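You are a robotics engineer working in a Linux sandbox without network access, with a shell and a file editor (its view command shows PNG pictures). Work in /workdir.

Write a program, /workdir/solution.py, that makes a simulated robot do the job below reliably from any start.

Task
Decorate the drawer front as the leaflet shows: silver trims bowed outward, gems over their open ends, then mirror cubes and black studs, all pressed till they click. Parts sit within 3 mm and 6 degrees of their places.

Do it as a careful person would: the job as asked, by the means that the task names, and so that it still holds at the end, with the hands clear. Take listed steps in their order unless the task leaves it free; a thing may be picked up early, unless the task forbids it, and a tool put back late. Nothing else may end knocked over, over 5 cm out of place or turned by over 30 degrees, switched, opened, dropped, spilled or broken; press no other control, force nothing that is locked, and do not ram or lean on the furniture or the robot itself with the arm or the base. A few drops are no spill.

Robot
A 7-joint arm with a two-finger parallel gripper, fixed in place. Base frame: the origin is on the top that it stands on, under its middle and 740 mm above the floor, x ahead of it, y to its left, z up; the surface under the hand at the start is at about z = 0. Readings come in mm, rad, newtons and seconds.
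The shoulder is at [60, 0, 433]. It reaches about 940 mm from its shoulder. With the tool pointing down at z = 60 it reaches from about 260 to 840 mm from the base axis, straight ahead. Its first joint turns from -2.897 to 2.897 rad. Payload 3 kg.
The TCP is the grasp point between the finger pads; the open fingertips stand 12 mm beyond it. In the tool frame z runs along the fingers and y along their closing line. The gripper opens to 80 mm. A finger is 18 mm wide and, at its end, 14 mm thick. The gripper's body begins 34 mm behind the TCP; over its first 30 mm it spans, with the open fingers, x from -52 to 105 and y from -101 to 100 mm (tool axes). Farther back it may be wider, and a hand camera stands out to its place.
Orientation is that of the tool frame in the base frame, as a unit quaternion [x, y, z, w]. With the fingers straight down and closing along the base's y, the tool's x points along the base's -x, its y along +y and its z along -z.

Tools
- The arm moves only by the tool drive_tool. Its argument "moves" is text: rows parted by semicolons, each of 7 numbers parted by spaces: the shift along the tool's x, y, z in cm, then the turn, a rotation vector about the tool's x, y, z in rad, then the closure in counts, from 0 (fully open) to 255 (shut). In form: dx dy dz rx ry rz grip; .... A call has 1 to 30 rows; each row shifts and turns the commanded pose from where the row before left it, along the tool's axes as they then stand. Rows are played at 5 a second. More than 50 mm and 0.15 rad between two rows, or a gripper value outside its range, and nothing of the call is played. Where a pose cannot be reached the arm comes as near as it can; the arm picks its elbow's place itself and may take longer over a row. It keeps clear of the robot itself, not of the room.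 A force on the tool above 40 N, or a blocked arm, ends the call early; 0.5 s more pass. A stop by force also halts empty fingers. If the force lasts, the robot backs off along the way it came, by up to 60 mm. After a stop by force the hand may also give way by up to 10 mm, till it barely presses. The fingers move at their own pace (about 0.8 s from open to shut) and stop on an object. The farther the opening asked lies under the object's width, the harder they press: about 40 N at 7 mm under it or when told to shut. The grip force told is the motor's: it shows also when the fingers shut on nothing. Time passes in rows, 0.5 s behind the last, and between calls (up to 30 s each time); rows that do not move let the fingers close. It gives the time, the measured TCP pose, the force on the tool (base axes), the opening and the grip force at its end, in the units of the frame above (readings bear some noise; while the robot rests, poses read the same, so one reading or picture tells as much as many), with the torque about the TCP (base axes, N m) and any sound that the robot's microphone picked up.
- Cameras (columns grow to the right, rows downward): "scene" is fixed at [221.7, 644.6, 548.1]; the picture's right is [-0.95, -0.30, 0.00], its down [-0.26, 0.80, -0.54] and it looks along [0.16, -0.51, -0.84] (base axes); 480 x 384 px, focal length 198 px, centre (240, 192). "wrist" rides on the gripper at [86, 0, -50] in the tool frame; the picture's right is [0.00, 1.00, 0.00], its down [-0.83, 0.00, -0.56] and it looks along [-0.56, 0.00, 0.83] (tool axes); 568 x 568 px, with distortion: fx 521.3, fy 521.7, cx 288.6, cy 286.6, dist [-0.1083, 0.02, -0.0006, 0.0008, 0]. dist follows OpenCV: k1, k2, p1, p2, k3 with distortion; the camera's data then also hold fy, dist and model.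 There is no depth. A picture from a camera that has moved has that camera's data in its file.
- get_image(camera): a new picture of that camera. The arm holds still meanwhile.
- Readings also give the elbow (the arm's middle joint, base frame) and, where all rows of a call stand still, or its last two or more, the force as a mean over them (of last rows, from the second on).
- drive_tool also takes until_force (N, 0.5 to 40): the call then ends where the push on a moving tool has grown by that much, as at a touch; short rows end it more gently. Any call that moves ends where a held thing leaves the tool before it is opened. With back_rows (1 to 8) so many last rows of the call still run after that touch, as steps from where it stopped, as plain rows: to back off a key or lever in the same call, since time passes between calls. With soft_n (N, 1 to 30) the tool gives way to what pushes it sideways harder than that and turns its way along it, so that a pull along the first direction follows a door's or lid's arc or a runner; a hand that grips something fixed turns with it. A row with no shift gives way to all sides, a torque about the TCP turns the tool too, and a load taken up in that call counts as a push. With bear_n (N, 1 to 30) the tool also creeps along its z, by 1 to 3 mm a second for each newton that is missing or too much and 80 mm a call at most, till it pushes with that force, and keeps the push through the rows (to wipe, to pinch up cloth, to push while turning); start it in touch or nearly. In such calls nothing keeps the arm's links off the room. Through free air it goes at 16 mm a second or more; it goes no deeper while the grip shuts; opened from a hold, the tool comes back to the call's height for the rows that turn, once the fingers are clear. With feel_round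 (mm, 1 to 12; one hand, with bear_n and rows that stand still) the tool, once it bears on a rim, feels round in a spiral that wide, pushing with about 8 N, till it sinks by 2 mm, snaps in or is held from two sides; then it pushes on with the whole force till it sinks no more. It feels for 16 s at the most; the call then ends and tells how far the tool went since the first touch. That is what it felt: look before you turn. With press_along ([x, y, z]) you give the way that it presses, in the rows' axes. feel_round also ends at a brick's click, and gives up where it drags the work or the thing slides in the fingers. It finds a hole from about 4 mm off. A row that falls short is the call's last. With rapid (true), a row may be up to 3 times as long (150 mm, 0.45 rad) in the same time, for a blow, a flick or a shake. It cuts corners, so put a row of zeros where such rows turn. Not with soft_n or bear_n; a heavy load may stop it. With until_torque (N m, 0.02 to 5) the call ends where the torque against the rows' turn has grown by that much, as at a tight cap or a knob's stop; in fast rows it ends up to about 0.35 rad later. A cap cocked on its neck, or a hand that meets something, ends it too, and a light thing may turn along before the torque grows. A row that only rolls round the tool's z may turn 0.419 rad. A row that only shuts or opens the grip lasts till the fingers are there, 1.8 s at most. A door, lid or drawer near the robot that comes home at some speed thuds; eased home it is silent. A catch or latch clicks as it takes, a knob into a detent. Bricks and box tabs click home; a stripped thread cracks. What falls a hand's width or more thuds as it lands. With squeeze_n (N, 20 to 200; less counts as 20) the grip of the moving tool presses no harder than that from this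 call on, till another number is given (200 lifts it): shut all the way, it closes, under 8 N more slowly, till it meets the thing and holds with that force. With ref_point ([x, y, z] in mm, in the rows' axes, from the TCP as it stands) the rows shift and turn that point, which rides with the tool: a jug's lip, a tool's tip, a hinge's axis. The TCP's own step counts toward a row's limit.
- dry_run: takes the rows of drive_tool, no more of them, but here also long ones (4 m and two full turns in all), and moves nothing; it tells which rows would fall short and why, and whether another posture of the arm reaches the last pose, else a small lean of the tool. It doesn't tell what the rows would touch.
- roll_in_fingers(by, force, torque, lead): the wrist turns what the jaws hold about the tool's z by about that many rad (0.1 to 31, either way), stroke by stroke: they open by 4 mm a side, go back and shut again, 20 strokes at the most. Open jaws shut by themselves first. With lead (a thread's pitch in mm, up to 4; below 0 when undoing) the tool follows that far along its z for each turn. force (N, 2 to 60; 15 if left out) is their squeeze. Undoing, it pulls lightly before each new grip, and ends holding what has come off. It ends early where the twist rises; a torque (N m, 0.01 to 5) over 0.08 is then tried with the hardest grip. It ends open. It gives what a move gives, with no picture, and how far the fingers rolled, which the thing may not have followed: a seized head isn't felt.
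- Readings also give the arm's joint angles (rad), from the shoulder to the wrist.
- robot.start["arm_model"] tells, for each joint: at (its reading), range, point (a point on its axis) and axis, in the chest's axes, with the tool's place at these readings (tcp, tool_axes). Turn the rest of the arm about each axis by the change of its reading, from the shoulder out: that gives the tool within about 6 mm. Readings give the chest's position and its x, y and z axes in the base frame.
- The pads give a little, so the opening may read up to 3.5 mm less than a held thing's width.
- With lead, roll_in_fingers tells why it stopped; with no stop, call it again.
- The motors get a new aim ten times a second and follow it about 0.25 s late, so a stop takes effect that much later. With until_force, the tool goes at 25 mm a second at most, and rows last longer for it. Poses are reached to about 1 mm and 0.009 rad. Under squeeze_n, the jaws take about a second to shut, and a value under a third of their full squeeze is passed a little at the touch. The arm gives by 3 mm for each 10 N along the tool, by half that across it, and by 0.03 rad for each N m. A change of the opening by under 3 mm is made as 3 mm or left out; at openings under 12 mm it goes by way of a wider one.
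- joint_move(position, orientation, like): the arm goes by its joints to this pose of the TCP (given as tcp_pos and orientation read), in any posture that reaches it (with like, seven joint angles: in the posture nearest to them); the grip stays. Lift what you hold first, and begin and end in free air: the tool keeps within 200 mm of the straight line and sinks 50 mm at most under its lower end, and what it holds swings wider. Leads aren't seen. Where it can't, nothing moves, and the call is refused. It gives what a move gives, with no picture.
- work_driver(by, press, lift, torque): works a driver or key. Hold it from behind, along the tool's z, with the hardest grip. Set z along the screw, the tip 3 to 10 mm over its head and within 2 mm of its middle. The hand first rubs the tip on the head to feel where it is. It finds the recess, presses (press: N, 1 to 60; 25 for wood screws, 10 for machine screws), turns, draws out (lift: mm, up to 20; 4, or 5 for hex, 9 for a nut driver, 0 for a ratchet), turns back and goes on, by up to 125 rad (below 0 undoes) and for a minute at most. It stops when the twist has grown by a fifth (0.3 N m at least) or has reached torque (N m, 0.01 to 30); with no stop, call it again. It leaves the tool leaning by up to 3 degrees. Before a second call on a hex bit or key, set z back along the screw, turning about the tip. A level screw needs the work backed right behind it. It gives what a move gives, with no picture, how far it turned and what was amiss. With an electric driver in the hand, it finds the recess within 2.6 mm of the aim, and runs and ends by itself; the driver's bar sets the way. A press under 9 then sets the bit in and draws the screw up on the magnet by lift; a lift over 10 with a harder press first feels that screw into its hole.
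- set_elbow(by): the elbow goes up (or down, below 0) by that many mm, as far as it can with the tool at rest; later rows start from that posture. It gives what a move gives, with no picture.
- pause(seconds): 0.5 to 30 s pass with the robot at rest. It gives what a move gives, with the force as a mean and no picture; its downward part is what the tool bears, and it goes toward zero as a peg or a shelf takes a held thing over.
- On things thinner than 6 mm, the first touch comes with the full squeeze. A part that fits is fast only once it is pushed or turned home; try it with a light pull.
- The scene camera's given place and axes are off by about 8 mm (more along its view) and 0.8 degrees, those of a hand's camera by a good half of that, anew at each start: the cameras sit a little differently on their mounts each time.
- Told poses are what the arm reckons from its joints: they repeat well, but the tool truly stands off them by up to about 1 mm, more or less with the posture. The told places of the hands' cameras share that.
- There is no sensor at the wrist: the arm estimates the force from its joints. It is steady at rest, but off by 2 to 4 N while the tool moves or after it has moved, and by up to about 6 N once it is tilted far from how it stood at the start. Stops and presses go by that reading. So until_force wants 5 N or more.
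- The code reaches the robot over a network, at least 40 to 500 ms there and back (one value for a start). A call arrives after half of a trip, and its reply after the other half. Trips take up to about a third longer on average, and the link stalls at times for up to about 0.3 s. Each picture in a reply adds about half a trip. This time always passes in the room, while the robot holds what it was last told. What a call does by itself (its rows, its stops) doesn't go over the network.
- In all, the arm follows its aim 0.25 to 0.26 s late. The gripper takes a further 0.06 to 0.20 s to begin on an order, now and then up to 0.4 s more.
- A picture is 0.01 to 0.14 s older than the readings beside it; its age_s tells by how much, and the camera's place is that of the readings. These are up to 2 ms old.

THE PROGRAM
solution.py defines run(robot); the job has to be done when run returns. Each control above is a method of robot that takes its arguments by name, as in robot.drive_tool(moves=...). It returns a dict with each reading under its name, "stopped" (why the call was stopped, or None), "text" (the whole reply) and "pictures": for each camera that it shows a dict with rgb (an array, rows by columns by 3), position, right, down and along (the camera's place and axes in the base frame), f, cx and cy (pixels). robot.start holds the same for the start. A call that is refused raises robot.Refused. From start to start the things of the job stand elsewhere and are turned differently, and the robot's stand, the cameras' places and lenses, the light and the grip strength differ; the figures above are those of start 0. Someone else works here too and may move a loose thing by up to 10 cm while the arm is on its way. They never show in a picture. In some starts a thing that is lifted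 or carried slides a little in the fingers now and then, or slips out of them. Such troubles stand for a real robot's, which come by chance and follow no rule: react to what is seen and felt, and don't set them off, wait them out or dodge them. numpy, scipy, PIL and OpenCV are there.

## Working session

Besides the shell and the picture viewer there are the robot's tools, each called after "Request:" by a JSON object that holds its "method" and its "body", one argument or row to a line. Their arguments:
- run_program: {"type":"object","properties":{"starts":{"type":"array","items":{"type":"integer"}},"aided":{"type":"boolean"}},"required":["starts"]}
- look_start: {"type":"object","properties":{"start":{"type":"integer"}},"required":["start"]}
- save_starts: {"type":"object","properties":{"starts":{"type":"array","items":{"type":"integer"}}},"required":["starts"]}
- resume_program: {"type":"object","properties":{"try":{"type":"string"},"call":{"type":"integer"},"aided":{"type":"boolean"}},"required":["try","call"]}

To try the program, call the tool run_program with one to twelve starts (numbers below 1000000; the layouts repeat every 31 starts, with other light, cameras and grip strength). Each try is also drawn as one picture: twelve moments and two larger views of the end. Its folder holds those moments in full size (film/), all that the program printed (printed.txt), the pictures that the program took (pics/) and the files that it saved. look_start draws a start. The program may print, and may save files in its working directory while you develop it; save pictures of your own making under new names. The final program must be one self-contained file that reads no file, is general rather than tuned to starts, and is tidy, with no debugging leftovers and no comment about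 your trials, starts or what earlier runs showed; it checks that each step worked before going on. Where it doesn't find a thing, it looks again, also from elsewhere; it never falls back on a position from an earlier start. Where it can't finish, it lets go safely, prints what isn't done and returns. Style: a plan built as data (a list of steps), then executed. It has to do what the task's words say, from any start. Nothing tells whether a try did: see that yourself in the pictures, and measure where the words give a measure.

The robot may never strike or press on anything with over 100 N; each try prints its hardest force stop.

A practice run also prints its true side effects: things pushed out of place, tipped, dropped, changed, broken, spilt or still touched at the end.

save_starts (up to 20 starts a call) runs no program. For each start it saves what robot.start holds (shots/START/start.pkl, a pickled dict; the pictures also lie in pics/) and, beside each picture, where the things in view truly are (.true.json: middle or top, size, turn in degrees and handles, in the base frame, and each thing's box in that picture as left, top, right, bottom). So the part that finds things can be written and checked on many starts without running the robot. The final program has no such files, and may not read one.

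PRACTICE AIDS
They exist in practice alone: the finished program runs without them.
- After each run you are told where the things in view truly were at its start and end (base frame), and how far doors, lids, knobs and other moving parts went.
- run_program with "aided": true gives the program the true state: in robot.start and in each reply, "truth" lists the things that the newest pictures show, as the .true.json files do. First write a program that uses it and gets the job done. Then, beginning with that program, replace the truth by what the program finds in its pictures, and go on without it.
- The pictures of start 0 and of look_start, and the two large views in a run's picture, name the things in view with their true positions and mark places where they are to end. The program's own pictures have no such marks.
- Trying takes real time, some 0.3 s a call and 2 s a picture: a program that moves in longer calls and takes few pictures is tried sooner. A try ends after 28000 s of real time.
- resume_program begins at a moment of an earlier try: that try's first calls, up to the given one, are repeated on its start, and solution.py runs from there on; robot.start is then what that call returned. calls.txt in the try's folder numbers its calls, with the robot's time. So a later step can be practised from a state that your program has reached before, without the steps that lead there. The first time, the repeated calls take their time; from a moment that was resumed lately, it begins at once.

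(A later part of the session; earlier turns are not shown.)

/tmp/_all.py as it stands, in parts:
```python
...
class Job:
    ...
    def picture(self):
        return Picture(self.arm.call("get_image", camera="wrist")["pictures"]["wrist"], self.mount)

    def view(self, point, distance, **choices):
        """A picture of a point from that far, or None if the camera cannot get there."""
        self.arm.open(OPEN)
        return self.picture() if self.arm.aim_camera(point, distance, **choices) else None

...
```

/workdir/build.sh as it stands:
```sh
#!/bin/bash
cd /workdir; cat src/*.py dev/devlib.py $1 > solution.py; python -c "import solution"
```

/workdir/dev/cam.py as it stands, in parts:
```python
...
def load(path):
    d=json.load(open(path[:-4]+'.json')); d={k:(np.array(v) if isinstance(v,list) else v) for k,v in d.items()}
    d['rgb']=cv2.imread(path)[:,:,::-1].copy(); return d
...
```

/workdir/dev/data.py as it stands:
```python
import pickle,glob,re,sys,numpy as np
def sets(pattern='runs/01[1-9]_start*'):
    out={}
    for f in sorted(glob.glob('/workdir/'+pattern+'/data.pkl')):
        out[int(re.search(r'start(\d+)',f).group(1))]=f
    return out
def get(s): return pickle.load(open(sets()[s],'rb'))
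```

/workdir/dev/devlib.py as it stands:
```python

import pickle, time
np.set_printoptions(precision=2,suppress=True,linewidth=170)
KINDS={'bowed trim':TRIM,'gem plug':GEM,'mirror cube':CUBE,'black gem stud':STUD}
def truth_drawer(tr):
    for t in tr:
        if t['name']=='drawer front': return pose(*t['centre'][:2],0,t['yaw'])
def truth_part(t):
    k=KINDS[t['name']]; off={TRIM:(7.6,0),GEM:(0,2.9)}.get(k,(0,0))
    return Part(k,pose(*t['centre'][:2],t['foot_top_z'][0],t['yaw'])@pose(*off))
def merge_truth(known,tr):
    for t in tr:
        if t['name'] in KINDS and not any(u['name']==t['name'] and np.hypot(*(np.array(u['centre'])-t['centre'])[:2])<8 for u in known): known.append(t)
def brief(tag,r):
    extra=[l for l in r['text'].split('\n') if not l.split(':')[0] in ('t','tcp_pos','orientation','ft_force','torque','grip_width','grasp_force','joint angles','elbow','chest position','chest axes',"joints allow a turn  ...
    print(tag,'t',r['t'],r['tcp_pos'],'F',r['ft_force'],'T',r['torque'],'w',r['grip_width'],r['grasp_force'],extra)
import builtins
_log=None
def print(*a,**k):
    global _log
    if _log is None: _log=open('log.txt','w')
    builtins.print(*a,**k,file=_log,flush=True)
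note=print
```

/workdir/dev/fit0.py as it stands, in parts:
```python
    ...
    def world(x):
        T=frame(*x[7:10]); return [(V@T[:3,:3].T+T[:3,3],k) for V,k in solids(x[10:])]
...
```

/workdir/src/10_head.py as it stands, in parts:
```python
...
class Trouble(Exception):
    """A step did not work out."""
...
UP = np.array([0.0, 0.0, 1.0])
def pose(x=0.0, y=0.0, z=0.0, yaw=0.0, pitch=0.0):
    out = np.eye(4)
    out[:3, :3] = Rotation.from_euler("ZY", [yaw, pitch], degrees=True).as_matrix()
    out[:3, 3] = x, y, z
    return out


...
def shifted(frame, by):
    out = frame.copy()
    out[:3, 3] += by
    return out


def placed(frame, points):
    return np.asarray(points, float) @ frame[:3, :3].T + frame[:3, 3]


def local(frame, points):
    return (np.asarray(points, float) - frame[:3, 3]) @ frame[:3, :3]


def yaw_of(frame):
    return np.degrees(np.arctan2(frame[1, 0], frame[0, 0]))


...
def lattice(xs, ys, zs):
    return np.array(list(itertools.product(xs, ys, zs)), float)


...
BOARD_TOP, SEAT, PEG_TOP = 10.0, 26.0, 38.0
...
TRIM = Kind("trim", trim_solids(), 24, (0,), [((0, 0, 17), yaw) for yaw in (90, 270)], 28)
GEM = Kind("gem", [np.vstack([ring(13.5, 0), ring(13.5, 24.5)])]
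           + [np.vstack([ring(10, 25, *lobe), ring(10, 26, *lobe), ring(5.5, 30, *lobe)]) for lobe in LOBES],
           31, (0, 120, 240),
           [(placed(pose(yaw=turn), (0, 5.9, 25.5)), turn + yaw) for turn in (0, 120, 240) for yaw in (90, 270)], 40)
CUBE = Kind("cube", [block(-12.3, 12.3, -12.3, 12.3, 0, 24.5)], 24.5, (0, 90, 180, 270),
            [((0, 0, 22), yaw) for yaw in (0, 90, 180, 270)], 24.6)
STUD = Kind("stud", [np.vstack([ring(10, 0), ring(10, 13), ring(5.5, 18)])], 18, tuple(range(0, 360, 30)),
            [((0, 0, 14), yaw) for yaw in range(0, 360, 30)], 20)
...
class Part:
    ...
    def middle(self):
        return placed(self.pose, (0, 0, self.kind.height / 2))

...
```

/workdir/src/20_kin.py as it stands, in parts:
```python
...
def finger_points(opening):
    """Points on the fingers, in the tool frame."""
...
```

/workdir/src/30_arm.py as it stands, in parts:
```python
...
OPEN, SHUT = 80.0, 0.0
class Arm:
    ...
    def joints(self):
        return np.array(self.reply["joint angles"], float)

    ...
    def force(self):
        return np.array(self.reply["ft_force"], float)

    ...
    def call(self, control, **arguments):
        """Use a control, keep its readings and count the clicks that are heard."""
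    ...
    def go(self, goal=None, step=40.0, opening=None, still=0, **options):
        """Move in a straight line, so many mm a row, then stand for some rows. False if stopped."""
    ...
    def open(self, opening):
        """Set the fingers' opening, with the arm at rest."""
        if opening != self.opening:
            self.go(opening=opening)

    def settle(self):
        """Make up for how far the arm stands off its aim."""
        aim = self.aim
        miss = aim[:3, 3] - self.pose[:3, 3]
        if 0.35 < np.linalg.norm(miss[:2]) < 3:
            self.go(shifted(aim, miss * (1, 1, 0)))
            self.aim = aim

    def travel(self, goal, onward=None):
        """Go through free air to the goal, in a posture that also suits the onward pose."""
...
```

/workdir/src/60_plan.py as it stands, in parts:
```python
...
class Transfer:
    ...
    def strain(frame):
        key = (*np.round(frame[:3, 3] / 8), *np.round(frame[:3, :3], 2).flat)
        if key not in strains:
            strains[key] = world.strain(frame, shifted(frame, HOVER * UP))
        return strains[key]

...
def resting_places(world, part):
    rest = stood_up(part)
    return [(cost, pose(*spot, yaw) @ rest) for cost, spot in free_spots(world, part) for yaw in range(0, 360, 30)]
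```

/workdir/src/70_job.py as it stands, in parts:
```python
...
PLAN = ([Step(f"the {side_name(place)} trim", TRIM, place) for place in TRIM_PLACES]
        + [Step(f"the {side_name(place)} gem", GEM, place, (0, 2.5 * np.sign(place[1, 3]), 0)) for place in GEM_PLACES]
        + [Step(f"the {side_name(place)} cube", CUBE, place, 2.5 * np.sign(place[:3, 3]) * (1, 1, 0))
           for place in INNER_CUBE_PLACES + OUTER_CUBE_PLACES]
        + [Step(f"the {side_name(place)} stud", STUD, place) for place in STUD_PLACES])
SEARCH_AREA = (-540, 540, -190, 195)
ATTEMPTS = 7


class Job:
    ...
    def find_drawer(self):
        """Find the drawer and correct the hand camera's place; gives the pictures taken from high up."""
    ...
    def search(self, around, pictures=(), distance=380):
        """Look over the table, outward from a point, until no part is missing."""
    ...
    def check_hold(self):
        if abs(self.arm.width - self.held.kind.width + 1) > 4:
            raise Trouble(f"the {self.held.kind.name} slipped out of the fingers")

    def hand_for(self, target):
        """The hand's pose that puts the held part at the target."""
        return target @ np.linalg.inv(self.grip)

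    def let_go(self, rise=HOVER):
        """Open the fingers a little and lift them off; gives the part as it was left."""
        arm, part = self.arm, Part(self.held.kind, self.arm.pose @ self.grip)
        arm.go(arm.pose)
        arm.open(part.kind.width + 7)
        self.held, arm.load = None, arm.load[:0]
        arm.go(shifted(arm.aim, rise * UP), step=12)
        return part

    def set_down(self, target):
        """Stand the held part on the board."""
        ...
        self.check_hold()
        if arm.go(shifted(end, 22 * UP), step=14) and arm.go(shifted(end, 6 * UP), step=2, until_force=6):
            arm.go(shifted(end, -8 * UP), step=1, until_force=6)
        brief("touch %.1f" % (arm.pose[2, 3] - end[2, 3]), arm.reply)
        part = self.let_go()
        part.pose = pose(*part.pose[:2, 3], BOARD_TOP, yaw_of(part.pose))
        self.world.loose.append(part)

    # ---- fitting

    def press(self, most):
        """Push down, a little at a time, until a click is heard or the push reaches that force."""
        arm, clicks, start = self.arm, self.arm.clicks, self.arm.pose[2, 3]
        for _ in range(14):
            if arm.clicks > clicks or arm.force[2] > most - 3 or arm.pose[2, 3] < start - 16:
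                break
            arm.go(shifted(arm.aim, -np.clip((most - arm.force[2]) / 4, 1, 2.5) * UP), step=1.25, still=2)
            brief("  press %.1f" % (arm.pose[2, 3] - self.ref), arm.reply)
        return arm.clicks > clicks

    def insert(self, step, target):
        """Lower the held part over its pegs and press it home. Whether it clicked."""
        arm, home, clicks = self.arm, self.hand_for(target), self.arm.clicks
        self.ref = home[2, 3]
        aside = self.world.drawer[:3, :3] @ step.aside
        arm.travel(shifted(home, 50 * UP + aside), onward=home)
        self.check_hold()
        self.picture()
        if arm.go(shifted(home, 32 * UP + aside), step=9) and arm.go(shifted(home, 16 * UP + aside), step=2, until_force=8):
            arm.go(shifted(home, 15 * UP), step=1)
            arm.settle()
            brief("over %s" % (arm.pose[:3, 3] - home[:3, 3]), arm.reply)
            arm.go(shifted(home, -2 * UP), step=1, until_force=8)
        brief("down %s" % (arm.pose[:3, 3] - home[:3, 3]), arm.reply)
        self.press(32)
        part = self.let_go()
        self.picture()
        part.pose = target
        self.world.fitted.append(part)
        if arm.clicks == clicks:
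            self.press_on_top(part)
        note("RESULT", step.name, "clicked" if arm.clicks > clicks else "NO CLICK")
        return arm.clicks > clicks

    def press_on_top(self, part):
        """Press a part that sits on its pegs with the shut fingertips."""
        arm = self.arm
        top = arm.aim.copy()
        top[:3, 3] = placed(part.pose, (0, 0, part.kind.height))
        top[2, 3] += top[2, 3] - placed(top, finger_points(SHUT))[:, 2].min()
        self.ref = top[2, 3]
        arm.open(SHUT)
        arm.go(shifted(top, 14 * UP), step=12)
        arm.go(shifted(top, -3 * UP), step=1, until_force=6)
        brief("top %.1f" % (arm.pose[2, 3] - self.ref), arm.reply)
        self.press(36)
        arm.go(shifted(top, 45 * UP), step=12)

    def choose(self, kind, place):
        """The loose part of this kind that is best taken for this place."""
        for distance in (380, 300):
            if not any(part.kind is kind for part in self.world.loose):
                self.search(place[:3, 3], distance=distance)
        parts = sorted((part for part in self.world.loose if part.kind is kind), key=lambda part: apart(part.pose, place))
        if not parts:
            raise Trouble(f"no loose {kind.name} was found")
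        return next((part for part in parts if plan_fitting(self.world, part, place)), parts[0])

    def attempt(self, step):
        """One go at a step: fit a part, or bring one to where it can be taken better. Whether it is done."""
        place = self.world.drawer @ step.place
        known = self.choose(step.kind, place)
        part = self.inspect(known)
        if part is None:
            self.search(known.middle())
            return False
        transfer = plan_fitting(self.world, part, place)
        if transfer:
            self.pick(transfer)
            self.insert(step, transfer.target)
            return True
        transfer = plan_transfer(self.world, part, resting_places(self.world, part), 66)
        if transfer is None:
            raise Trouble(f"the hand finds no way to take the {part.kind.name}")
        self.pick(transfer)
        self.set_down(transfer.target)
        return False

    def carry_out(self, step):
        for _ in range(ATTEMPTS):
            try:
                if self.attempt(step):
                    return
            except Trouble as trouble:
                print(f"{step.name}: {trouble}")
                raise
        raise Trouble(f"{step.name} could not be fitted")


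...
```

View /workdir/dev/a.png

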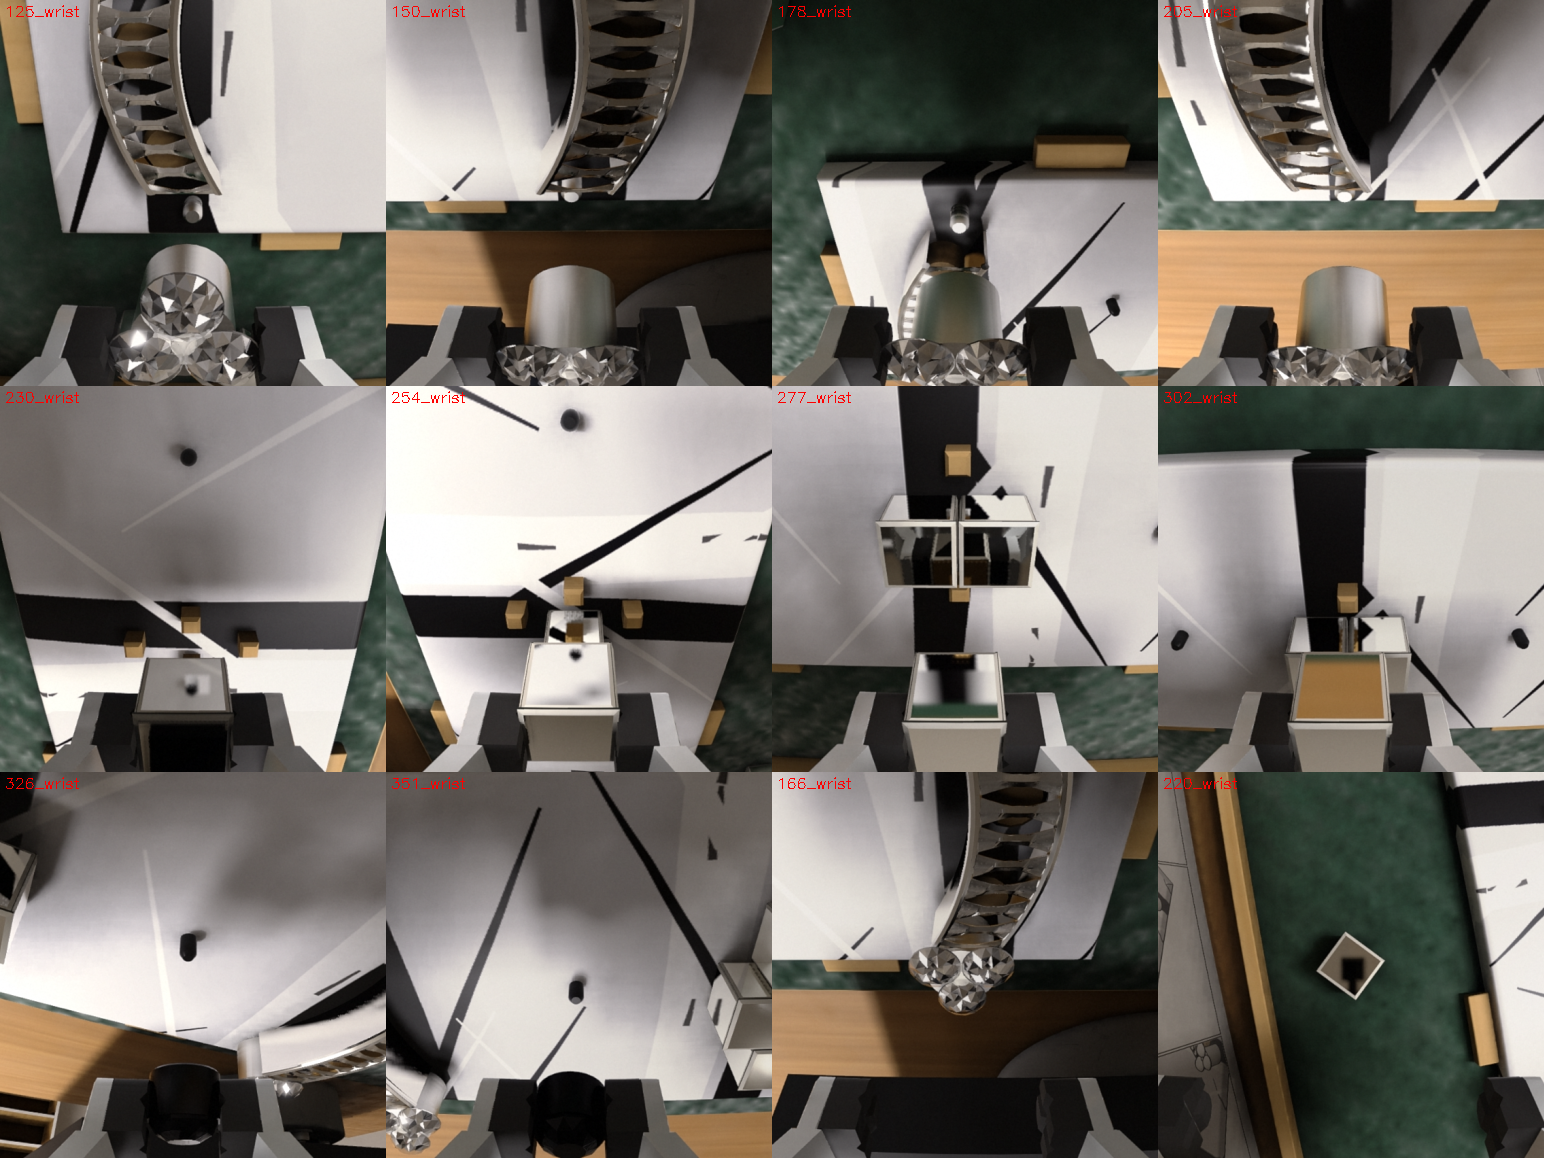

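```bash
cd /workdir; grep -n -E " (196.5|234.4|357.6|516.7) s" runs/013_start7/calls.txt; cat > dev/e1.py <<'E'
def run(robot):
    job=Job(robot); arm=job.arm; arm.opening=SHUT
    over=arm.pose.copy(); job.ref=over[2,3]-14.3
    def tr():
        job.picture(); arm.go()
        print([(t['centre'],t['yaw'],t['tilt']) for t in arm.reply.get('truth',[]) if 'gem' in t['name'] and t['centre'][2]>36])
    for off in ((2.5,0),(0,2.5),(0,-3),(3,3)):
        arm.go(shifted(over,(*off,0)),step=1); arm.settle()
        arm.go(shifted(arm.aim,-5*UP),step=0.7,until_force=6)
        brief('touch',arm.reply)
        arm.go(still=3,bear_n=7,feel_round=6,press_along=list(local(arm.aim,arm.aim[:3,3]-UP)))
        arm.aim=arm.pose
        brief('felt',arm.reply); tr()
        if arm.clicks: break
        arm.go(shifted(arm.pose,UP*(over[2,3]-arm.pose[2,3])),step=2)
E
./build.sh dev/e1.py
```

```text
105:105 196.5 s drive_tool
126:126 234.4 s drive_tool
198:198 357.6 s drive_tool
287:287 516.7 s drive_tool
```

Request:
{"method": "resume_program", "body": {
  "try": "013_start7",
  "call": 105,
  "aided": true
}}

```text
start 7: the program ran to its end; ended at 268 s after 27 calls; force stops 0; side effects: df gems2 is still touched; picture: runs/020_start7/film.png
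truly, at the start (base frame, mm): bowed trim middle [234.0, 595.0, 22.0], turned -94.0 degrees; bowed trim middle [236.0, -5.0, 22.0], turned -86.0 degrees; gem plug middle [394.0, 296.0, 25.0], turned -140.0 degrees; gem plug middle [335.0, 715.0, 25.0], turned -2.0 degrees; gem plug middle [398.0, -9.0, 25.0], turned -146.0 degrees; gem plug middle [371.0, -112.0, 25.0], turned -111.0 degrees; mirror cube middle [416.0, 529.0, 22.0], turned 152.0 degrees; mirror cube middle [414.0, 357.0, 22.0], turned 43.0 degrees; mirror cube middle [429.0, 162.0, 22.0], turned 140.0 degrees; mirror cube middle [410.0, 105.0, 22.0], turned -83.0 degrees; black gem stud middle [251.0, 664.0, 19.0], turned 39.0 degrees; drawer front middle [260.0, 295.0, 24.0], turned -90.0 degrees; green project board middle [305.0, 295.0, 13.0], turned -90.0 degrees; leaflet middle [577.0, 295.0, 133.0], turned -90.0 degrees
truly, at the end (base frame, mm): bowed trim middle [263.0, 469.0, 38.0], turned 89.0 degrees; bowed trim middle [256.0, 123.0, 38.0], turned -92.0 degrees; gem plug middle [394.0, 297.0, 25.0], turned -140.0 degrees; gem plug middle [335.0, 715.0, 25.0], turned -2.0 degrees; gem plug middle [325.0, 133.0, 60.0], turned -90.0 degrees; gem plug middle [371.0, -112.0, 25.0], turned -111.0 degrees; mirror cube middle [416.0, 529.0, 22.0], turned 152.0 degrees; mirror cube middle [414.0, 357.0, 22.0], turned 43.0 degrees; mirror cube middle [429.0, 162.0, 22.0], turned 140.0 degrees; mirror cube middle [410.0, 105.0, 22.0], turned -83.0 degrees; black gem stud middle [251.0, 664.0, 19.0], turned 39.0 degrees; green project board middle [305.0, 295.0, 13.0], turned -90.0 degrees; drawer front middle [260.0, 296.0, 24.0], turned -90.0 degrees; leaflet middle [591.0, 285.0, 133.0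], turned -88.0 degrees
```

```bash
cd /workdir; cut -c1-500 runs/020_start7/log.txt; cat runs/020_start7/printed.txt
```

```text
touch t 200.8 [333.0, 131.7, 63.1] F [-0.8, -0.3, 1.6] T [-0.03, -0.05, 0.02] w 38.8 28.7 ["stopped in row 6: the force on the tool changed by as much as was asked; the commanded pose now lies on the row's line, as far along as the tool got"]
felt t 204.7 [333.8, 132.9, 52.0] F [-0.9, -0.3, 2.9] T [0.06, -0.05, 0.07] w 38.8 27.7 ['mean force: [-0.74, -0.41, 5.01]', 'the tool went since the first touch: [0.0, 1.1, -10.7]', 'stopped in row 3: it sank and bears again, or is held from two sides; the commanded pose is now the measured one']
[([323.0, 133.0, 44.0], -90.0, 8)]
touch t 212.6 [331.4, 134.1, 62.7] F [0.8, 0.9, 0.5] T [-0.11, -0.02, 0.13] w 38.8 28.3 ["stopped in row 6: the force on the tool changed by as much as was asked; the commanded pose now lies on the row's line, as far along as the tool got"]
felt t 225.3 [334.0, 132.7, 51.7] F [0.1, 0.5, 2.6] T [0.11, 0.08, 0.14] w 38.8 27.7 ['mean force: [1.16, -0.21, 6.24]', 'the tool went since the first touch: [2.5, -1.4, -10.7]', 'stopped in row 3: it sank and bears again, or is held from two sides; the commanded pose is now the measured one']
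[([324.0, 133.0, 45.0], -90.0, 9)]
touch t 234.1 [330.9, 128.5, 61.9] F [1.4, -1.2, 0.2] T [0.14, 0.21, 0.24] w 38.8 28.3 ["stopped in row 8: the force on the tool changed by as much as was asked; the commanded pose now lies on the row's line, as far along as the tool got"]
felt t 251.4 [333.1, 132.1, 50.4] F [-1.3, -1.8, 2.6] T [0.11, 0.04, 0.19] w 38.8 27.8 ['mean force: [0.78, -1.48, 6.0]', 'the tool went since the first touch: [2.2, 3.6, -11.1]', 'stopped in row 3: it sank and bears again, or is held from two sides; the commanded pose is now the measured one']
[([323.0, 133.0, 44.0], -91.0, 8)]
touch t 258.9 [334.6, 135.2, 61.3] F [0.0, -1.8, 1.0] T [0.16, -0.04, 0.13] w 38.8 27.8 []
felt t 264.1 [334.7, 132.6, 51.1] F [-2.6, -1.3, 3.5] T [0.1, -0.16, 0.11] w 38.8 28.0 ['mean force: [0.45, -1.96, 5.29]', 'the tool went since the first touch: [0.0, -2.3, -9.1]', 'stopped in row 3: it sank and bears again, or is held from two sides; the commanded pose is now the measured one']
[([324.0, 133.0, 46.0], -90.0, 12)]
```

```bash
cd /workdir; python - <<'E'
import re
p='src/70_job.py'; s=open(p).read()
a=s.index("    # ---- fitting"); b=s.index("    def choose(")
new='''    # ---- fitting

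    def press(self, most, free, lowest):
        """Push down in short steps, giving way sideways, till a click, that force or the lowest height."""
        arm, clicks = self.arm, self.arm.clicks
        for _ in range(20):
            push = arm.force - free
            if arm.clicks > clicks or push[2] > most - 2 or arm.pose[2, 3] < lowest:
                break
            move = (*np.clip(0.1 * push[:2], -0.8, 0.8), -np.clip((most - push[2]) / 4, 1, 2.5))
            arm.go(shifted(arm.aim, move), step=1.3, still=2)
            brief("  press %.1f" % (arm.pose[2, 3] - self.ref), arm.reply)
        return arm.clicks > clicks

    def ease_off(self, free):
        """Take the push off without lifting."""
        arm = self.arm
        arm.go(shifted(arm.aim, max(0.0, arm.force[2] - free[2] - 3) / 3.6 * UP), step=3)
        brief("  eased %.1f" % (arm.pose[2, 3] - self.ref), arm.reply)

    def find_pegs(self, step, home):
        """Tap around the place until the held part sinks over its pegs. Gives the force read in free air."""
        arm, rim, misses = self.arm, home[2, 3] + PEG_TOP - SEAT, []
        aside = self.world.drawer[:3, :3] @ step.aside
        arm.go(shifted(home, 36 * UP + aside), step=9)
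        if not arm.go(shifted(home, 15 * UP + aside), step=1.5, until_force=7):
            brief("early %.1f" % (arm.pose[2, 3] - self.ref), arm.reply)
            rim = arm.pose[2, 3]
            if rim > home[2, 3] + 21:
                raise Trouble("something is in the way")
            arm.go(shifted(arm.aim, 3 * UP), step=1.5)
        offset = np.zeros(3)
        for _ in range(TAPS):
            above = shifted(home, offset + (rim + 3 - home[2, 3]) * UP)
            arm.go(above, step=1, until_force=9)
            arm.settle()
            free = arm.force
            arm.go(shifted(arm.aim, -18 * UP), step=0.8, until_force=6)
            brief("tap %s %s" % (offset, arm.pose[:3, 3] - home[:3, 3]), arm.reply)
            for most in (9, 18):
                if arm.pose[2, 3] > rim - 9 and (most == 9 or arm.pose[2, 3] < rim - 1.5):
                    self.press(most, free, rim - 9)
            if arm.pose[2, 3] < rim - 7:
                return free
            self.check_hold()
            misses.append(arm.pose[:3, 3] - home[:3, 3])
            offset = next_tap(home @ self.grip, self.held.kind, misses)
            arm.go(shifted(arm.aim, (rim + 3 - arm.aim[2, 3]) * UP), step=2)
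        raise Trouble("the pegs were not found")

    def insert(self, step, target):
        """Lower the held part over its pegs, press it home and make sure that it sits."""
        arm, home, clicks = self.arm, self.hand_for(target), self.arm.clicks
        self.ref = home[2, 3]
        arm.travel(shifted(home, 50 * UP + self.world.drawer[:3, :3] @ step.aside), onward=home)
        self.check_hold()
        spy_grip(self)
        free = self.find_pegs(step, home)
        if arm.clicks == clicks:
            self.press(PUSH, free, home[2, 3] - 6)
        self.ease_off(free)
        part = self.let_go()
        spy_placed(self, Part(part.kind, target))
        part.pose = target
        if arm.clicks == clicks:
            proud = self.press_on_top(part)
            if arm.clicks == clicks and not (part.kind is TRIM and abs(proud) < 2):
                self.world.loose.append(part)
                raise Trouble(f"the {part.kind.name} did not click home")
        self.world.fitted.append(part)
        note("RESULT", step.name, "clicked" if arm.clicks > clicks else "seated")

    def press_on_top(self, part):
        """Press a part that sits on its pegs with the shut fingertips. Gives how proud of its seat it stays."""
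        arm = self.arm
        top = arm.aim.copy()
        top[:3, 3] = placed(part.pose, (0, 0, part.kind.height))
        top[2, 3] += top[2, 3] - placed(top, finger_points(SHUT))[:, 2].min()
        self.ref = top[2, 3]
        arm.open(SHUT)
        arm.go(shifted(top, 20 * UP), step=12)
        free = arm.force
        arm.go(shifted(top, -4 * UP), step=1, until_force=6)
        brief("top %.1f" % (arm.pose[2, 3] - self.ref), arm.reply)
        self.press(PUSH + 2 if arm.pose[2, 3] < top[2, 3] + 8 else 12, free, top[2, 3] - 3)
        proud = arm.pose[2, 3] - top[2, 3]
        self.ease_off(free)
        arm.go(shifted(top, 45 * UP), step=12)
        return proud

'''
s=s[:a]+new+s[b:]
s=s.replace('''        arm.go(arm.pose)
        arm.open(part.kind.width + 7)''','''        arm.open(part.kind.width + 7)''')
s=s.replace("ATTEMPTS = 7\n","ATTEMPTS, TAPS, PUSH = 7, 14, 32\n")
s=s.replace("(0, 2.5 * np.sign(place[1, 3]), 0)","(0, 7 * np.sign(place[1, 3]), 0)")
a=s.index("    def carry_out(")
s=s[:a]+'''    def recover(self):
        """Get the hand clear and empty again, and look for a part that has gone astray."""
        arm = self.arm
        arm.go(shifted(arm.pose, max(0, 110 - arm.pose[2, 3]) * UP), step=10)
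        if self.held and abs(arm.width - self.held.kind.width + 1) < 4:
            self.put_back()
        elif self.held:
            self.held, arm.load = None, arm.load[:0]
            self.search(arm.pose[:3, 3])
            spy_all(self)

    def put_back(self):
        """Stand the held part on a free spot of the board."""
        part = Part(self.held.kind, self.arm.pose @ self.grip)
        ends = [(cost + self.world.strain(self.hand_for(target)), target)
                for cost, target in resting_places(self.world, part)[:48]]
        self.set_down(min(ends, key=lambda entry: entry[0])[1])

    def carry_out(self, step):
        for _ in range(ATTEMPTS):
            try:
                if self.attempt(step):
                    return
            except Trouble as trouble:
                print(f"{step.name}: {trouble}")
                self.recover()
        raise Trouble(f"{step.name} could not be fitted")


def run(robot):
    job, done = Job(robot), 0
    spy_on(job)
    try:
        job.search(np.zeros(3), job.find_drawer())
        for step in PLAN:
            note("STEP", step.name, job.arm.reply["t"])
            job.carry_out(step)
            done += 1
    except Trouble as trouble:
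        print(f"Stopped: {trouble}. Not done: {', '.join(step.name for step in PLAN[done:])}.")
    spy_end(job)
'''
open(p,'w').write(s)
p='src/60_plan.py'; s=open(p).read()
s+='''

def next_tap(place, kind, misses):
    """The offset from the place at which the pegs are most likely to be found, after these misses."""
    span = np.arange(-6, 6.1, 0.5)
    offsets = lattice(span, [0] if kind is TRIM else span, [0]) @ place[:3, :3].T
    chance = np.exp(-np.linalg.norm(offsets, axis=1) / 1.1)
    for miss in misses:
        chance *= 1 - 0.97 * np.exp(-(np.linalg.norm((offsets - miss)[:, :2], axis=1) / 1.2) ** 4)
    return offsets[((np.linalg.norm(offsets[:, None] - offsets, axis=-1) < 1.1) @ chance).argmax()]
'''
open(p,'w').write(s)
E
cat >> dev/devlib.py <<'E'
SPY={'things':[]}
def spy_on(job):
    arm=job.arm; call=arm.call; SPY['n']=0; SPY['things']=list(arm.reply.get('truth') or [])
    SPY['aided']='truth' in arm.reply
    def spy(c,**a):
        w=arm.width
        r=call(c,**a); SPY['n']+=1
        for l in r['text'].splitlines():
            if l.startswith('heard') and 'snap' not in l: print('SOUND call',SPY['n'],c,l)
        if r.get('stopped') and 'as much as was asked' not in r['stopped']: print('STOP call',SPY['n'],c,r['stopped'])
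        if job.held is not None and abs(arm.width-w)>0.6 and arm.opening==SHUT: print('WIDTH call',SPY['n'],c,w,'->',arm.width,arm.reply['tcp_pos'])
        for t in r.get('truth') or []:
            if t['name'] in ('leaflet','drawer front','green project board'):
                old=SPY.get(t['name'])
                if old is None or np.abs(np.array(old['centre'])-t['centre']).max()>1.5 or abs(old['yaw']-t['yaw'])>1.5:
                    if old: print('MOVED call',SPY['n'],c,t['name'],old['centre'],old['yaw'],'->',t['centre'],t['yaw'])
                    SPY[t['name']]=t
        if r.get('truth'): SPY['now']=r['truth']
        return r
    arm.call=spy
def spy_cmp(part):
    c=[t for t in SPY.get('now',[]) if KINDS.get(t['name']) is part.kind]
    if not c: return 'unseen'
    t=min(c,key=lambda t:np.linalg.norm(np.array(t['centre'])-part.middle()))
    q=truth_part(t); per={TRIM:360,GEM:120,CUBE:90,STUD:1e-6}[part.kind]
    return 'd',q.pose[:3,3]-part.pose[:3,3],'dyaw %.1f'%((t['yaw']-yaw_of(part.pose)+per/2)%per-per/2),'tilt',t['tilt']
def spy_grip(job):
    if not SPY['aided']: return
    job.picture(); print('GRIP call',SPY['n'],*spy_cmp(Part(job.held.kind,job.arm.pose@job.grip)))
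def spy_placed(job,part):
    if not SPY['aided']: return
    job.picture(); print('PLACED call',SPY['n'],*spy_cmp(part))
def spy_all(job):
    print('ALL',[(t['name'],t['centre'],t['yaw'],t['tilt']) for t in SPY.get('now',[]) if t['name'] in KINDS])
def spy_end(job):
    print('END',job.arm.reply['t'],'calls',SPY['n'],'fitted',len(job.world.fitted))
E
sed -i 's/^    print(tag,.t.,r\[.t.\]/    print(tag,"#%d"%SPY.get("n",0),"t",r["t"]/; s/r\[.grasp_force.\],extra)/r["grasp_force"],[e[:16] for e in extra if not e.startswith("mean") and not e.startswith("stops so")])/' dev/devlib.py; grep -n "print(tag" dev/devlib.py; ./build.sh
```

```text
16:    print(tag,"#%d"%SPY.get("n",0),"t",r["t"],r['tcp_pos'],'F',r['ft_force'],'T',r['torque'],'w',r['grip_width'],r["grasp_force"],[e[:16] for e in extra if not e.startswith("mean") and not e.startswith("stops so")])
```

Request:
{"method": "run_program", "body": {
  "starts": [0,2,3,4,5,7],
  "aided": true
}}

```text
start 0: the program ran to its end; ended at 82 s after 48 calls; force stops 0; side effects: none; picture: runs/021_start0/film.png
truly, at the start (base frame, mm): bowed trim middle [234.0, 545.0, 22.0], turned -94.0 degrees; bowed trim middle [236.0, -55.0, 22.0], turned -86.0 degrees; gem plug middle [390.0, 444.0, 25.0], turned -95.0 degrees; gem plug middle [430.0, 607.0, 25.0], turned -61.0 degrees; gem plug middle [449.0, -26.0, 25.0], turned 123.0 degrees; gem plug middle [410.0, -94.0, 25.0], turned 3.0 degrees; mirror cube middle [420.0, 510.0, 22.0], turned -121.0 degrees; mirror cube middle [401.0, 335.0, 22.0], turned 90.0 degrees; mirror cube middle [402.0, 92.0, 22.0], turned 95.0 degrees; mirror cube middle [401.0, 30.0, 22.0], turned 85.0 degrees; black gem stud middle [255.0, 654.0, 19.0], turned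 57.0 degrees; drawer front middle [260.0, 245.0, 24.0], turned -90.0 degrees; green project board middle [305.0, 245.0, 13.0], turned -90.0 degrees
truly, at the end (base frame, mm): bowed trim middle [271.0, 506.0, 22.0], turned -95.0 degrees; bowed trim middle [236.0, -55.0, 22.0], turned -86.0 degrees; gem plug middle [390.0, 444.0, 25.0], turned -95.0 degrees; gem plug middle [430.0, 607.0, 25.0], turned -61.0 degrees; gem plug middle [449.0, -26.0, 25.0], turned 123.0 degrees; gem plug middle [410.0, -94.0, 25.0], turned 3.0 degrees; mirror cube middle [420.0, 510.0, 22.0], turned -121.0 degrees; mirror cube middle [401.0, 335.0, 22.0], turned 90.0 degrees; mirror cube middle [402.0, 92.0, 22.0], turned 95.0 degrees; mirror cube middle [401.0, 30.0, 22.0], turned 85.0 degrees; black gem stud middle [255.0, 654.0, 19.0], turned 57.0 degrees; black gem stud middle [238.0, -105.0, 19.0], turned 169.0 degrees; drawer front middle [260.0, 245.0, 24.0], turned -90.0 degrees; green project board middle [305.0, 245.0, 13.0], turned -90.0 degrees; leaflet middle [577.0, 245.0, 133.0], turned -90.0 degrees

start 2: the program ran to its end; ended at 682 s after 395 calls; force stops 0; side effects: none; picture: runs/021_start2/film.png
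truly, at the start (base frame, mm): bowed trim middle [234.0, 645.0, 22.0], turned -94.0 degrees; bowed trim middle [236.0, 45.0, 22.0], turned -86.0 degrees; gem plug middle [398.0, 466.0, 25.0], turned -112.0 degrees; gem plug middle [297.0, 734.0, 25.0], turned -143.0 degrees; gem plug middle [352.0, 76.0, 25.0], turned 126.0 degrees; gem plug middle [431.0, 36.0, 25.0], turned -83.0 degrees; mirror cube middle [408.0, 553.0, 22.0], turned 23.0 degrees; mirror cube middle [399.0, 408.0, 22.0], turned 82.0 degrees; mirror cube middle [410.0, 230.0, 22.0], turned -88.0 degrees; mirror cube middle [398.0, 166.0, 22.0], turned -88.0 degrees; black gem stud middle [225.0, -40.0, 19.0], turned -90.0 degrees; drawer front middle [260.0, 345.0, 24.0], turned -90.0 degrees; green project board middle [305.0, 345.0, 13.0], turned -90.0 degrees; leaflet middle [581.0, 336.0, 133.0], turned -91.0 degrees
truly, at the end (base frame, mm): bowed trim middle [259.0, 517.0, 38.0], turned 91.0 degrees; bowed trim middle [259.0, 171.0, 38.0], turned -91.0 degrees; gem plug middle [325.0, 505.0, 41.0], turned 30.0 degrees; gem plug middle [193.0, 507.0, 41.0], turned -90.0 degrees; gem plug middle [325.0, 184.0, 41.0], turned 150.0 degrees; gem plug middle [192.0, 181.0, 41.0], turned -90.0 degrees; mirror cube middle [234.0, 344.0, 38.0], turned 0.0 degrees; mirror cube middle [260.0, 332.0, 38.0], turned 90.0 degrees; mirror cube middle [260.0, 357.0, 38.0], turned 0.0 degrees; mirror cube middle [285.0, 344.0, 38.0], turned -90.0 degrees; black gem stud middle [260.0, 424.0, 35.0], turned 164.0 degrees; drawer front middle [260.0, 344.0, 24.0], turned -90.0 degrees; green project board middle [305.0, 345.0, 13.0], turned -90.0 degrees; leaflet middle [581.0, 336.0, 133.0], turned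 -91.0 degrees

start 3: the program ran to its end; ended at 651 s after 353 calls; force stops 3, the hardest at 40 N; side effects: none; picture: runs/021_start3/film.png
truly, at the start (base frame, mm): bowed trim middle [586.0, 254.0, 22.0], turned -139.0 degrees; bowed trim middle [163.0, -170.0, 22.0], turned -131.0 degrees; gem plug middle [564.0, -57.0, 25.0], turned 41.0 degrees; gem plug middle [787.0, 164.0, 25.0], turned -144.0 degrees; gem plug middle [266.0, -324.0, 25.0], turned -132.0 degrees; gem plug middle [75.0, -267.0, 25.0], turned 56.0 degrees; mirror cube middle [653.0, 68.0, 22.0], turned -164.0 degrees; mirror cube middle [580.0, 0.0, 22.0], turned -138.0 degrees; mirror cube middle [397.0, -161.0, 22.0], turned -105.0 degrees; mirror cube middle [366.0, -207.0, 22.0], turned 89.0 degrees; black gem stud middle [696.0, 368.0, 9.0], turned 165.0 degrees; black gem stud middle [95.0, -223.0, 19.0], turned -135.0 degrees; drawer front middle [392.0, 25.0, 24.0], turned -135.0 degrees; green project board middle [424.0, -7.0, 13.0], turned -135.0 degrees
truly, at the end (base frame, mm): bowed trim middle [515.0, 145.0, 38.0], turned 44.0 degrees; bowed trim middle [270.0, -98.0, 38.0], turned -135.0 degrees; gem plug middle [551.0, 96.0, 41.0], turned -135.0 degrees; gem plug middle [460.0, 187.0, 41.0], turned -135.0 degrees; gem plug middle [320.0, -134.0, 41.0], turned -135.0 degrees; gem plug middle [234.0, -45.0, 41.0], turned 104.0 degrees; mirror cube middle [374.0, 42.0, 38.0], turned -135.0 degrees; mirror cube middle [401.0, 33.0, 38.0], turned -45.0 degrees; mirror cube middle [383.0, 15.0, 38.0], turned -135.0 degrees; mirror cube middle [410.0, 6.0, 38.0], turned 45.0 degrees; black gem stud middle [449.0, 81.0, 35.0], turned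 159.0 degrees; black gem stud middle [336.0, -32.0, 35.0], turned -82.0 degrees; drawer front middle [392.0, 24.0, 24.0], turned -135.0 degrees; green project board middle [425.0, -7.0, 13.0], turned -135.0 degrees; leaflet middle [619.0, -213.0, 133.0], turned -133.0 degrees

start 4: the program ran to its end; ended at 371 s after 187 calls; force stops 0; side effects: none; picture: runs/021_start4/film.png
truly, at the start (base frame, mm): bowed trim middle [234.0, 545.0, 22.0], turned -94.0 degrees; bowed trim middle [236.0, -55.0, 22.0], turned -86.0 degrees; gem plug middle [415.0, 583.0, 25.0], turned 66.0 degrees; gem plug middle [414.0, 649.0, 25.0], turned -33.0 degrees; gem plug middle [347.0, -233.0, 13.0], turned -7.0 degrees; gem plug middle [430.0, -138.0, 25.0], turned -106.0 degrees; mirror cube middle [398.0, 420.0, 22.0], turned 110.0 degrees; mirror cube middle [412.0, 264.0, 22.0], turned 128.0 degrees; mirror cube middle [394.0, 161.0, 22.0], turned -42.0 degrees; mirror cube middle [410.0, 55.0, 22.0], turned -83.0 degrees; black gem stud middle [238.0, 664.0, 19.0], turned -72.0 degrees; leaflet middle [577.0, 245.0, 133.0], turned -90.0 degrees; green project board middle [305.0, 245.0, 13.0], turned -90.0 degrees; drawer front middle [260.0, 245.0, 24.0], turned -90.0 degrees
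truly, at the end (base frame, mm): bowed trim middle [259.0, 417.0, 38.0], turned 91.0 degrees; bowed trim middle [260.0, 72.0, 38.0], turned -89.0 degrees; gem plug middle [198.0, 80.0, 41.0], turned 30.0 degrees; gem plug middle [321.0, 408.0, 41.0], turned -90.0 degrees; gem plug middle [347.0, -233.0, 13.0], turned -7.0 degrees; gem plug middle [322.0, 82.0, 41.0], turned -90.0 degrees; mirror cube middle [398.0, 420.0, 22.0], turned 110.0 degrees; mirror cube middle [412.0, 264.0, 22.0], turned 128.0 degrees; mirror cube middle [394.0, 161.0, 22.0], turned -42.0 degrees; mirror cube middle [410.0, 55.0, 22.0], turned -83.0 degrees; black gem stud middle [238.0, 664.0, 19.0], turned -72.0 degrees

start 5: the program ran to its end; ended at 129 s after 80 calls; force stops 0; side effects: none; picture: runs/021_start5/film.png
truly, at the start (base frame, mm): bowed trim middle [234.0, 645.0, 22.0], turned -94.0 degrees; bowed trim middle [235.0, 42.0, 22.0], turned 4.0 degrees; gem plug middle [413.0, 611.0, 25.0], turned 81.0 degrees; gem plug middle [425.0, 739.0, 25.0], turned 139.0 degrees; gem plug middle [422.0, -17.0, 25.0], turned -66.0 degrees; gem plug middle [268.0, -119.0, 18.0], turned -150.0 degrees; mirror cube middle [430.0, 534.0, 22.0], turned -165.0 degrees; mirror cube middle [422.0, 437.0, 22.0], turned 154.0 degrees; mirror cube middle [410.0, 230.0, 22.0], turned -88.0 degrees; mirror cube middle [410.0, 135.0, 22.0], turned -26.0 degrees; black gem stud middle [225.0, -40.0, 19.0], turned -90.0 degrees; drawer front middle [260.0, 345.0, 24.0], turned -90.0 degrees; green project board middle [305.0, 345.0, 13.0], turned -90.0 degrees; leaflet middle [580.0, 335.0, 133.0], turned -90.0 degrees
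truly, at the end (base frame, mm): bowed trim middle [259.0, 172.0, 38.0], turned -89.0 degrees; bowed trim middle [235.0, 42.0, 22.0], turned 4.0 degrees; gem plug middle [422.0, -17.0, 25.0], turned -66.0 degrees; gem plug middle [268.0, -119.0, 18.0], turned -150.0 degrees; mirror cube middle [410.0, 230.0, 22.0], turned -88.0 degrees; mirror cube middle [410.0, 135.0, 22.0], turned -26.0 degrees; black gem stud middle [225.0, -40.0, 19.0], turned -90.0 degrees; drawer front middle [260.0, 345.0, 24.0], turned -90.0 degrees; green project board middle [305.0, 345.0, 13.0], turned -90.0 degrees; leaflet middle [580.0, 335.0, 133.0], turned -90.0 degrees

start 7: the program ran to its end; ended at 637 s after 346 calls; force stops 0; side effects: none; picture: runs/021_start7/film.png
truly, at the start (base frame, mm): bowed trim middle [234.0, 595.0, 22.0], turned -94.0 degrees; bowed trim middle [236.0, -5.0, 22.0], turned -86.0 degrees; gem plug middle [394.0, 296.0, 25.0], turned -140.0 degrees; gem plug middle [335.0, 715.0, 25.0], turned -2.0 degrees; gem plug middle [398.0, -9.0, 25.0], turned -146.0 degrees; gem plug middle [371.0, -112.0, 25.0], turned -111.0 degrees; mirror cube middle [416.0, 529.0, 22.0], turned 152.0 degrees; mirror cube middle [414.0, 357.0, 22.0], turned 43.0 degrees; mirror cube middle [429.0, 162.0, 22.0], turned 140.0 degrees; mirror cube middle [410.0, 105.0, 22.0], turned -83.0 degrees; black gem stud middle [251.0, 664.0, 19.0], turned 39.0 degrees; drawer front middle [260.0, 295.0, 24.0], turned -90.0 degrees; green project board middle [305.0, 295.0, 13.0], turned -90.0 degrees; leaflet middle [577.0, 295.0, 133.0], turned -90.0 degrees
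truly, at the end (base frame, mm): bowed trim middle [260.0, 467.0, 38.0], turned 89.0 degrees; bowed trim middle [260.0, 122.0, 38.0], turned -90.0 degrees; gem plug middle [326.0, 455.0, 41.0], turned 30.0 degrees; gem plug middle [322.0, 132.0, 41.0], turned -90.0 degrees; gem plug middle [193.0, 458.0, 41.0], turned -90.0 degrees; mirror cube middle [235.0, 295.0, 38.0], turned -180.0 degrees; mirror cube middle [260.0, 282.0, 38.0], turned 0.0 degrees; mirror cube middle [260.0, 307.0, 38.0], turned 90.0 degrees; mirror cube middle [286.0, 295.0, 38.0], turned -90.0 degrees; black gem stud middle [260.0, 375.0, 35.0], turned 37.0 degrees; black gem stud middle [260.0, 215.0, 35.0], turned -11.0 degrees; drawer front middle [260.0, 295.0, 24.0], turned -90.0 degrees; green project board middle [305.0, 295.0, 13.0], turned -90.0 degrees; leaflet middle [595.0, 283.0, 133.0], turned -88.0 degrees
```

```bash
cd /workdir; cat > dev/rep.sh <<'E'
#!/bin/bash
# short report of runs
for d in "$@"; do echo "== $d"; grep -E "^(SOUND|STOP|WIDTH|MOVED|ALL|END|REFUSED|Stopped|the |early)" $d/log.txt | cut -c1-${W:-200}; echo "taps per part: $(awk '/^tap/{n++} /^RESULT/{printf "%d%s ", n, substr($NF,1,1); n=0}' $d/log.txt)"; tail -3 $d/printed.txt; done
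E
chmod +x dev/rep.sh; dev/rep.sh runs/021_*
```

```text
== runs/021_start0
the right trim: the hand finds no way to take the trim
the right trim: the fingers touched something on the way down to the trim
the right trim: the hand finds no way to take the trim
the right trim: the hand finds no way to take the trim
the right trim: the hand finds no way to take the trim
the right trim: the hand finds no way to take the trim
Stopped: the right trim could not be fitted. Not done: the right trim, the left trim, the far right gem, the near right gem, the far left gem, the near left gem, the right cube, the left cube, the far
END 82.3 calls 48 fitted 0
taps per part: 
== runs/021_start2
END 681.3 calls 395 fitted 12
taps per part: 1s 1s 4c 1c 1c 8c 1c 1c 1c 1c 1c 1c 
== runs/021_start3
early 35.3 #32 t 66.8 [265.8, -103.8, 78.9] F [-1.4, 1.0, -0.6] T [0.05, -0.14, 0.13] w 28.1 21.7 ['stopped in row 4']
the right trim: something is in the way
STOP call 56 drive_tool stopped in row 4: the force on the tool passed its limit at 40 N (the readings are from after the stop); the commanded pose is now the measured one
STOP call 58 drive_tool stopped in row 4: the force on the tool passed its limit at 40 N (the readings are from after the stop); the commanded pose is now the measured one
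STOP call 61 drive_tool stopped in row 4: the force on the tool passed its limit at 40 N (the readings are from after the stop); the commanded pose is now the measured one
MOVED call 126 joint_move leaflet [616.0, -199.0, 133.0] -135.0 -> [619.0, -213.0, 133.0] -133.0
END 650.3 calls 353 fitted 12
taps per part: 1s 1s 1c 1c 1c 1c 1c 1c 1c 1c 1c 1c 
== runs/021_start4
MOVED call 93 joint_move leaflet [577.0, 245.0, 133.0] -90.0 -> [592.0, 234.0, 133.0] -87.0
MOVED call 126 joint_move leaflet [592.0, 234.0, 133.0] -87.0 -> [593.0, 209.0, 133.0] -88.0
the near left gem: the hand finds no way to take the gem
the near left gem: the hand finds no way to take the gem
the near left gem: the hand finds no way to take the gem
the near left gem: the hand finds no way to take the gem
the near left gem: the hand finds no way to take the gem
the near left gem: the hand finds no way to take the gem
the near left gem: the hand finds no way to take the gem
Stopped: the near left gem could not be fitted. Not done: the near left gem, the right cube, the left cube, the far cube, the near cube, the right stud, the left stud.
END 371.0 calls 187 fitted 5
taps per part: 1s 1s 1c 1c 1c 
== runs/021_start5
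the left trim: the hand finds no way to take the trim
the left trim: the hand finds no way to take the trim
the left trim: the hand finds no way to take the trim
the left trim: the hand finds no way to take the trim
the left trim: the hand finds no way to take the trim
the left trim: the hand finds no way to take the trim
the left trim: the hand finds no way to take the trim
Stopped: the left trim could not be fitted. Not done: the left trim, the far right gem, the near right gem, the far left gem, the near left gem, the right cube, the left cube, the far cube, the near c
END 129.2 calls 80 fitted 1
taps per part: 1s 
== runs/021_start7
MOVED call 96 joint_move leaflet [577.0, 295.0, 133.0] -90.0 -> [595.0, 283.0, 133.0] -88.0
END 636.1 calls 346 fitted 12
taps per part: 1s 1s 1c 1c 1c 1c 1c 1c 1c 1c 1c 1c 
```

```bash
cd /workdir; sed -n 92,98p runs/021_start7/calls.txt; ls runs/021_start7/pics | grep png | sed -n 16,24p; ls runs/021_start7/film; python - <<'E'
s=open('dev/devlib.py').read()
s=s.replace("        w=arm.width\n","        w=arm.width; q=arm.joints\n").replace("        for l in r['text'].splitlines():\n","        if c=='joint_move': print('JM',SPY['n'],r['t'],q.tolist(),np.round(a['like'],3).tolist(),arm.joints.tolist())\n        for l in r['text'].splitlines():\n")
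open('dev/devlib.py','w').write(s)
E
grep -B2 -A6 "STEP the far right gem" runs/021_start7/log.txt | cut -c1-200; cat dev/lib.py
```

```text
92 181.0 s drive_tool
93 182.4 s drive_tool
94 184.1 s drive_tool
95 186.3 s drive_tool
96 189.6 s joint_move
97 189.8 s get_image
98 192.7 s drive_tool
073_wrist.png
085_wrist.png
103_wrist.png
122_wrist.png
132_wrist.png
150_wrist.png
154_wrist.png
164_wrist.png
176_wrist.png
00_0s.png
01_22s.png
02_61s.png
03_97s.png
04_124s.png
05_158s.png
06_200s.png
07_250s.png
08_312s.png
09_434s.png
10_537s.png
11_637s.png
  eased 0.1 #93 t 182.4 [260.9, 474.1, 62.2] F [1.6, 2.0, 15.8] T [0.13, 0.14, 0.12] w 0.0 22.0 []
RESULT the left trim seated
STEP the far right gem 184.1
MOVED call 96 joint_move leaflet [577.0, 295.0, 133.0] -90.0 -> [595.0, 283.0, 133.0] -88.0
inspect gem 1 0.83 [400.36 -12.21  10.  ] -26.0
pick gem grasp [403.66 -17.1   35.5 ] yaw 304 z [-0.1   0.14 -0.98] open 56 cost 0.94
shut #103 t 201.8 [403.7, -17.1, 34.7] F [-0.5, -1.2, 1.6] T [0.08, -0.05, 0.05] w 38.8 27.7 []
GRIP call 106 d [-0.3   0.01  0.18] dyaw 0.1 tilt 0
tap [0. 0. 0.] [-0.33  0.46  9.7 ] #111 t 216.0 [330.6, 132.2, 60.4] F [1.8, 1.8, 0.5] T [0.09, -0.04, 0.13] w 38.8 27.5 ['stopped in row 8']
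import glob,sys
sys.path.insert(0,'/workdir/dev')
_src=''.join(open(f).read() for f in sorted(glob.glob('/workdir/src/*.py')))
open('/tmp/_all.py','w').write(_src)
exec(compile(_src,'/tmp/_all.py','exec'))
exec(open('/workdir/dev/devlib.py').read().split('import builtins')[0])
import data
```

```bash
cd /workdir; head -1 runs/021_start7/log.txt; cat > dev/e1.py <<'E'
def run(robot):
    job=Job(robot); arm=job.arm; spy_on(job)
    job.world.drawer=D=pose(260.69,294.6,0,-90.01)
    job.world.fitted=[Part(s.kind,D@s.place) for s in PLAN[:2]]
    import json
    job.view(np.array([400.,-12,25]),190)
    arm.call('get_image',camera='scene'); arm.go()
    print(arm.reply['text'])
E
./build.sh dev/e1.py
```

```text
calibrated (array([-4.52,  4.68, -0.51,  3.47, -0.37,  0.26, -0.43, -0.27,  0.41]), np.float64(0.36399267659174067), 941) [260.64 294.56] -90.01094673355011 [1.02 0.99 0.99]
```

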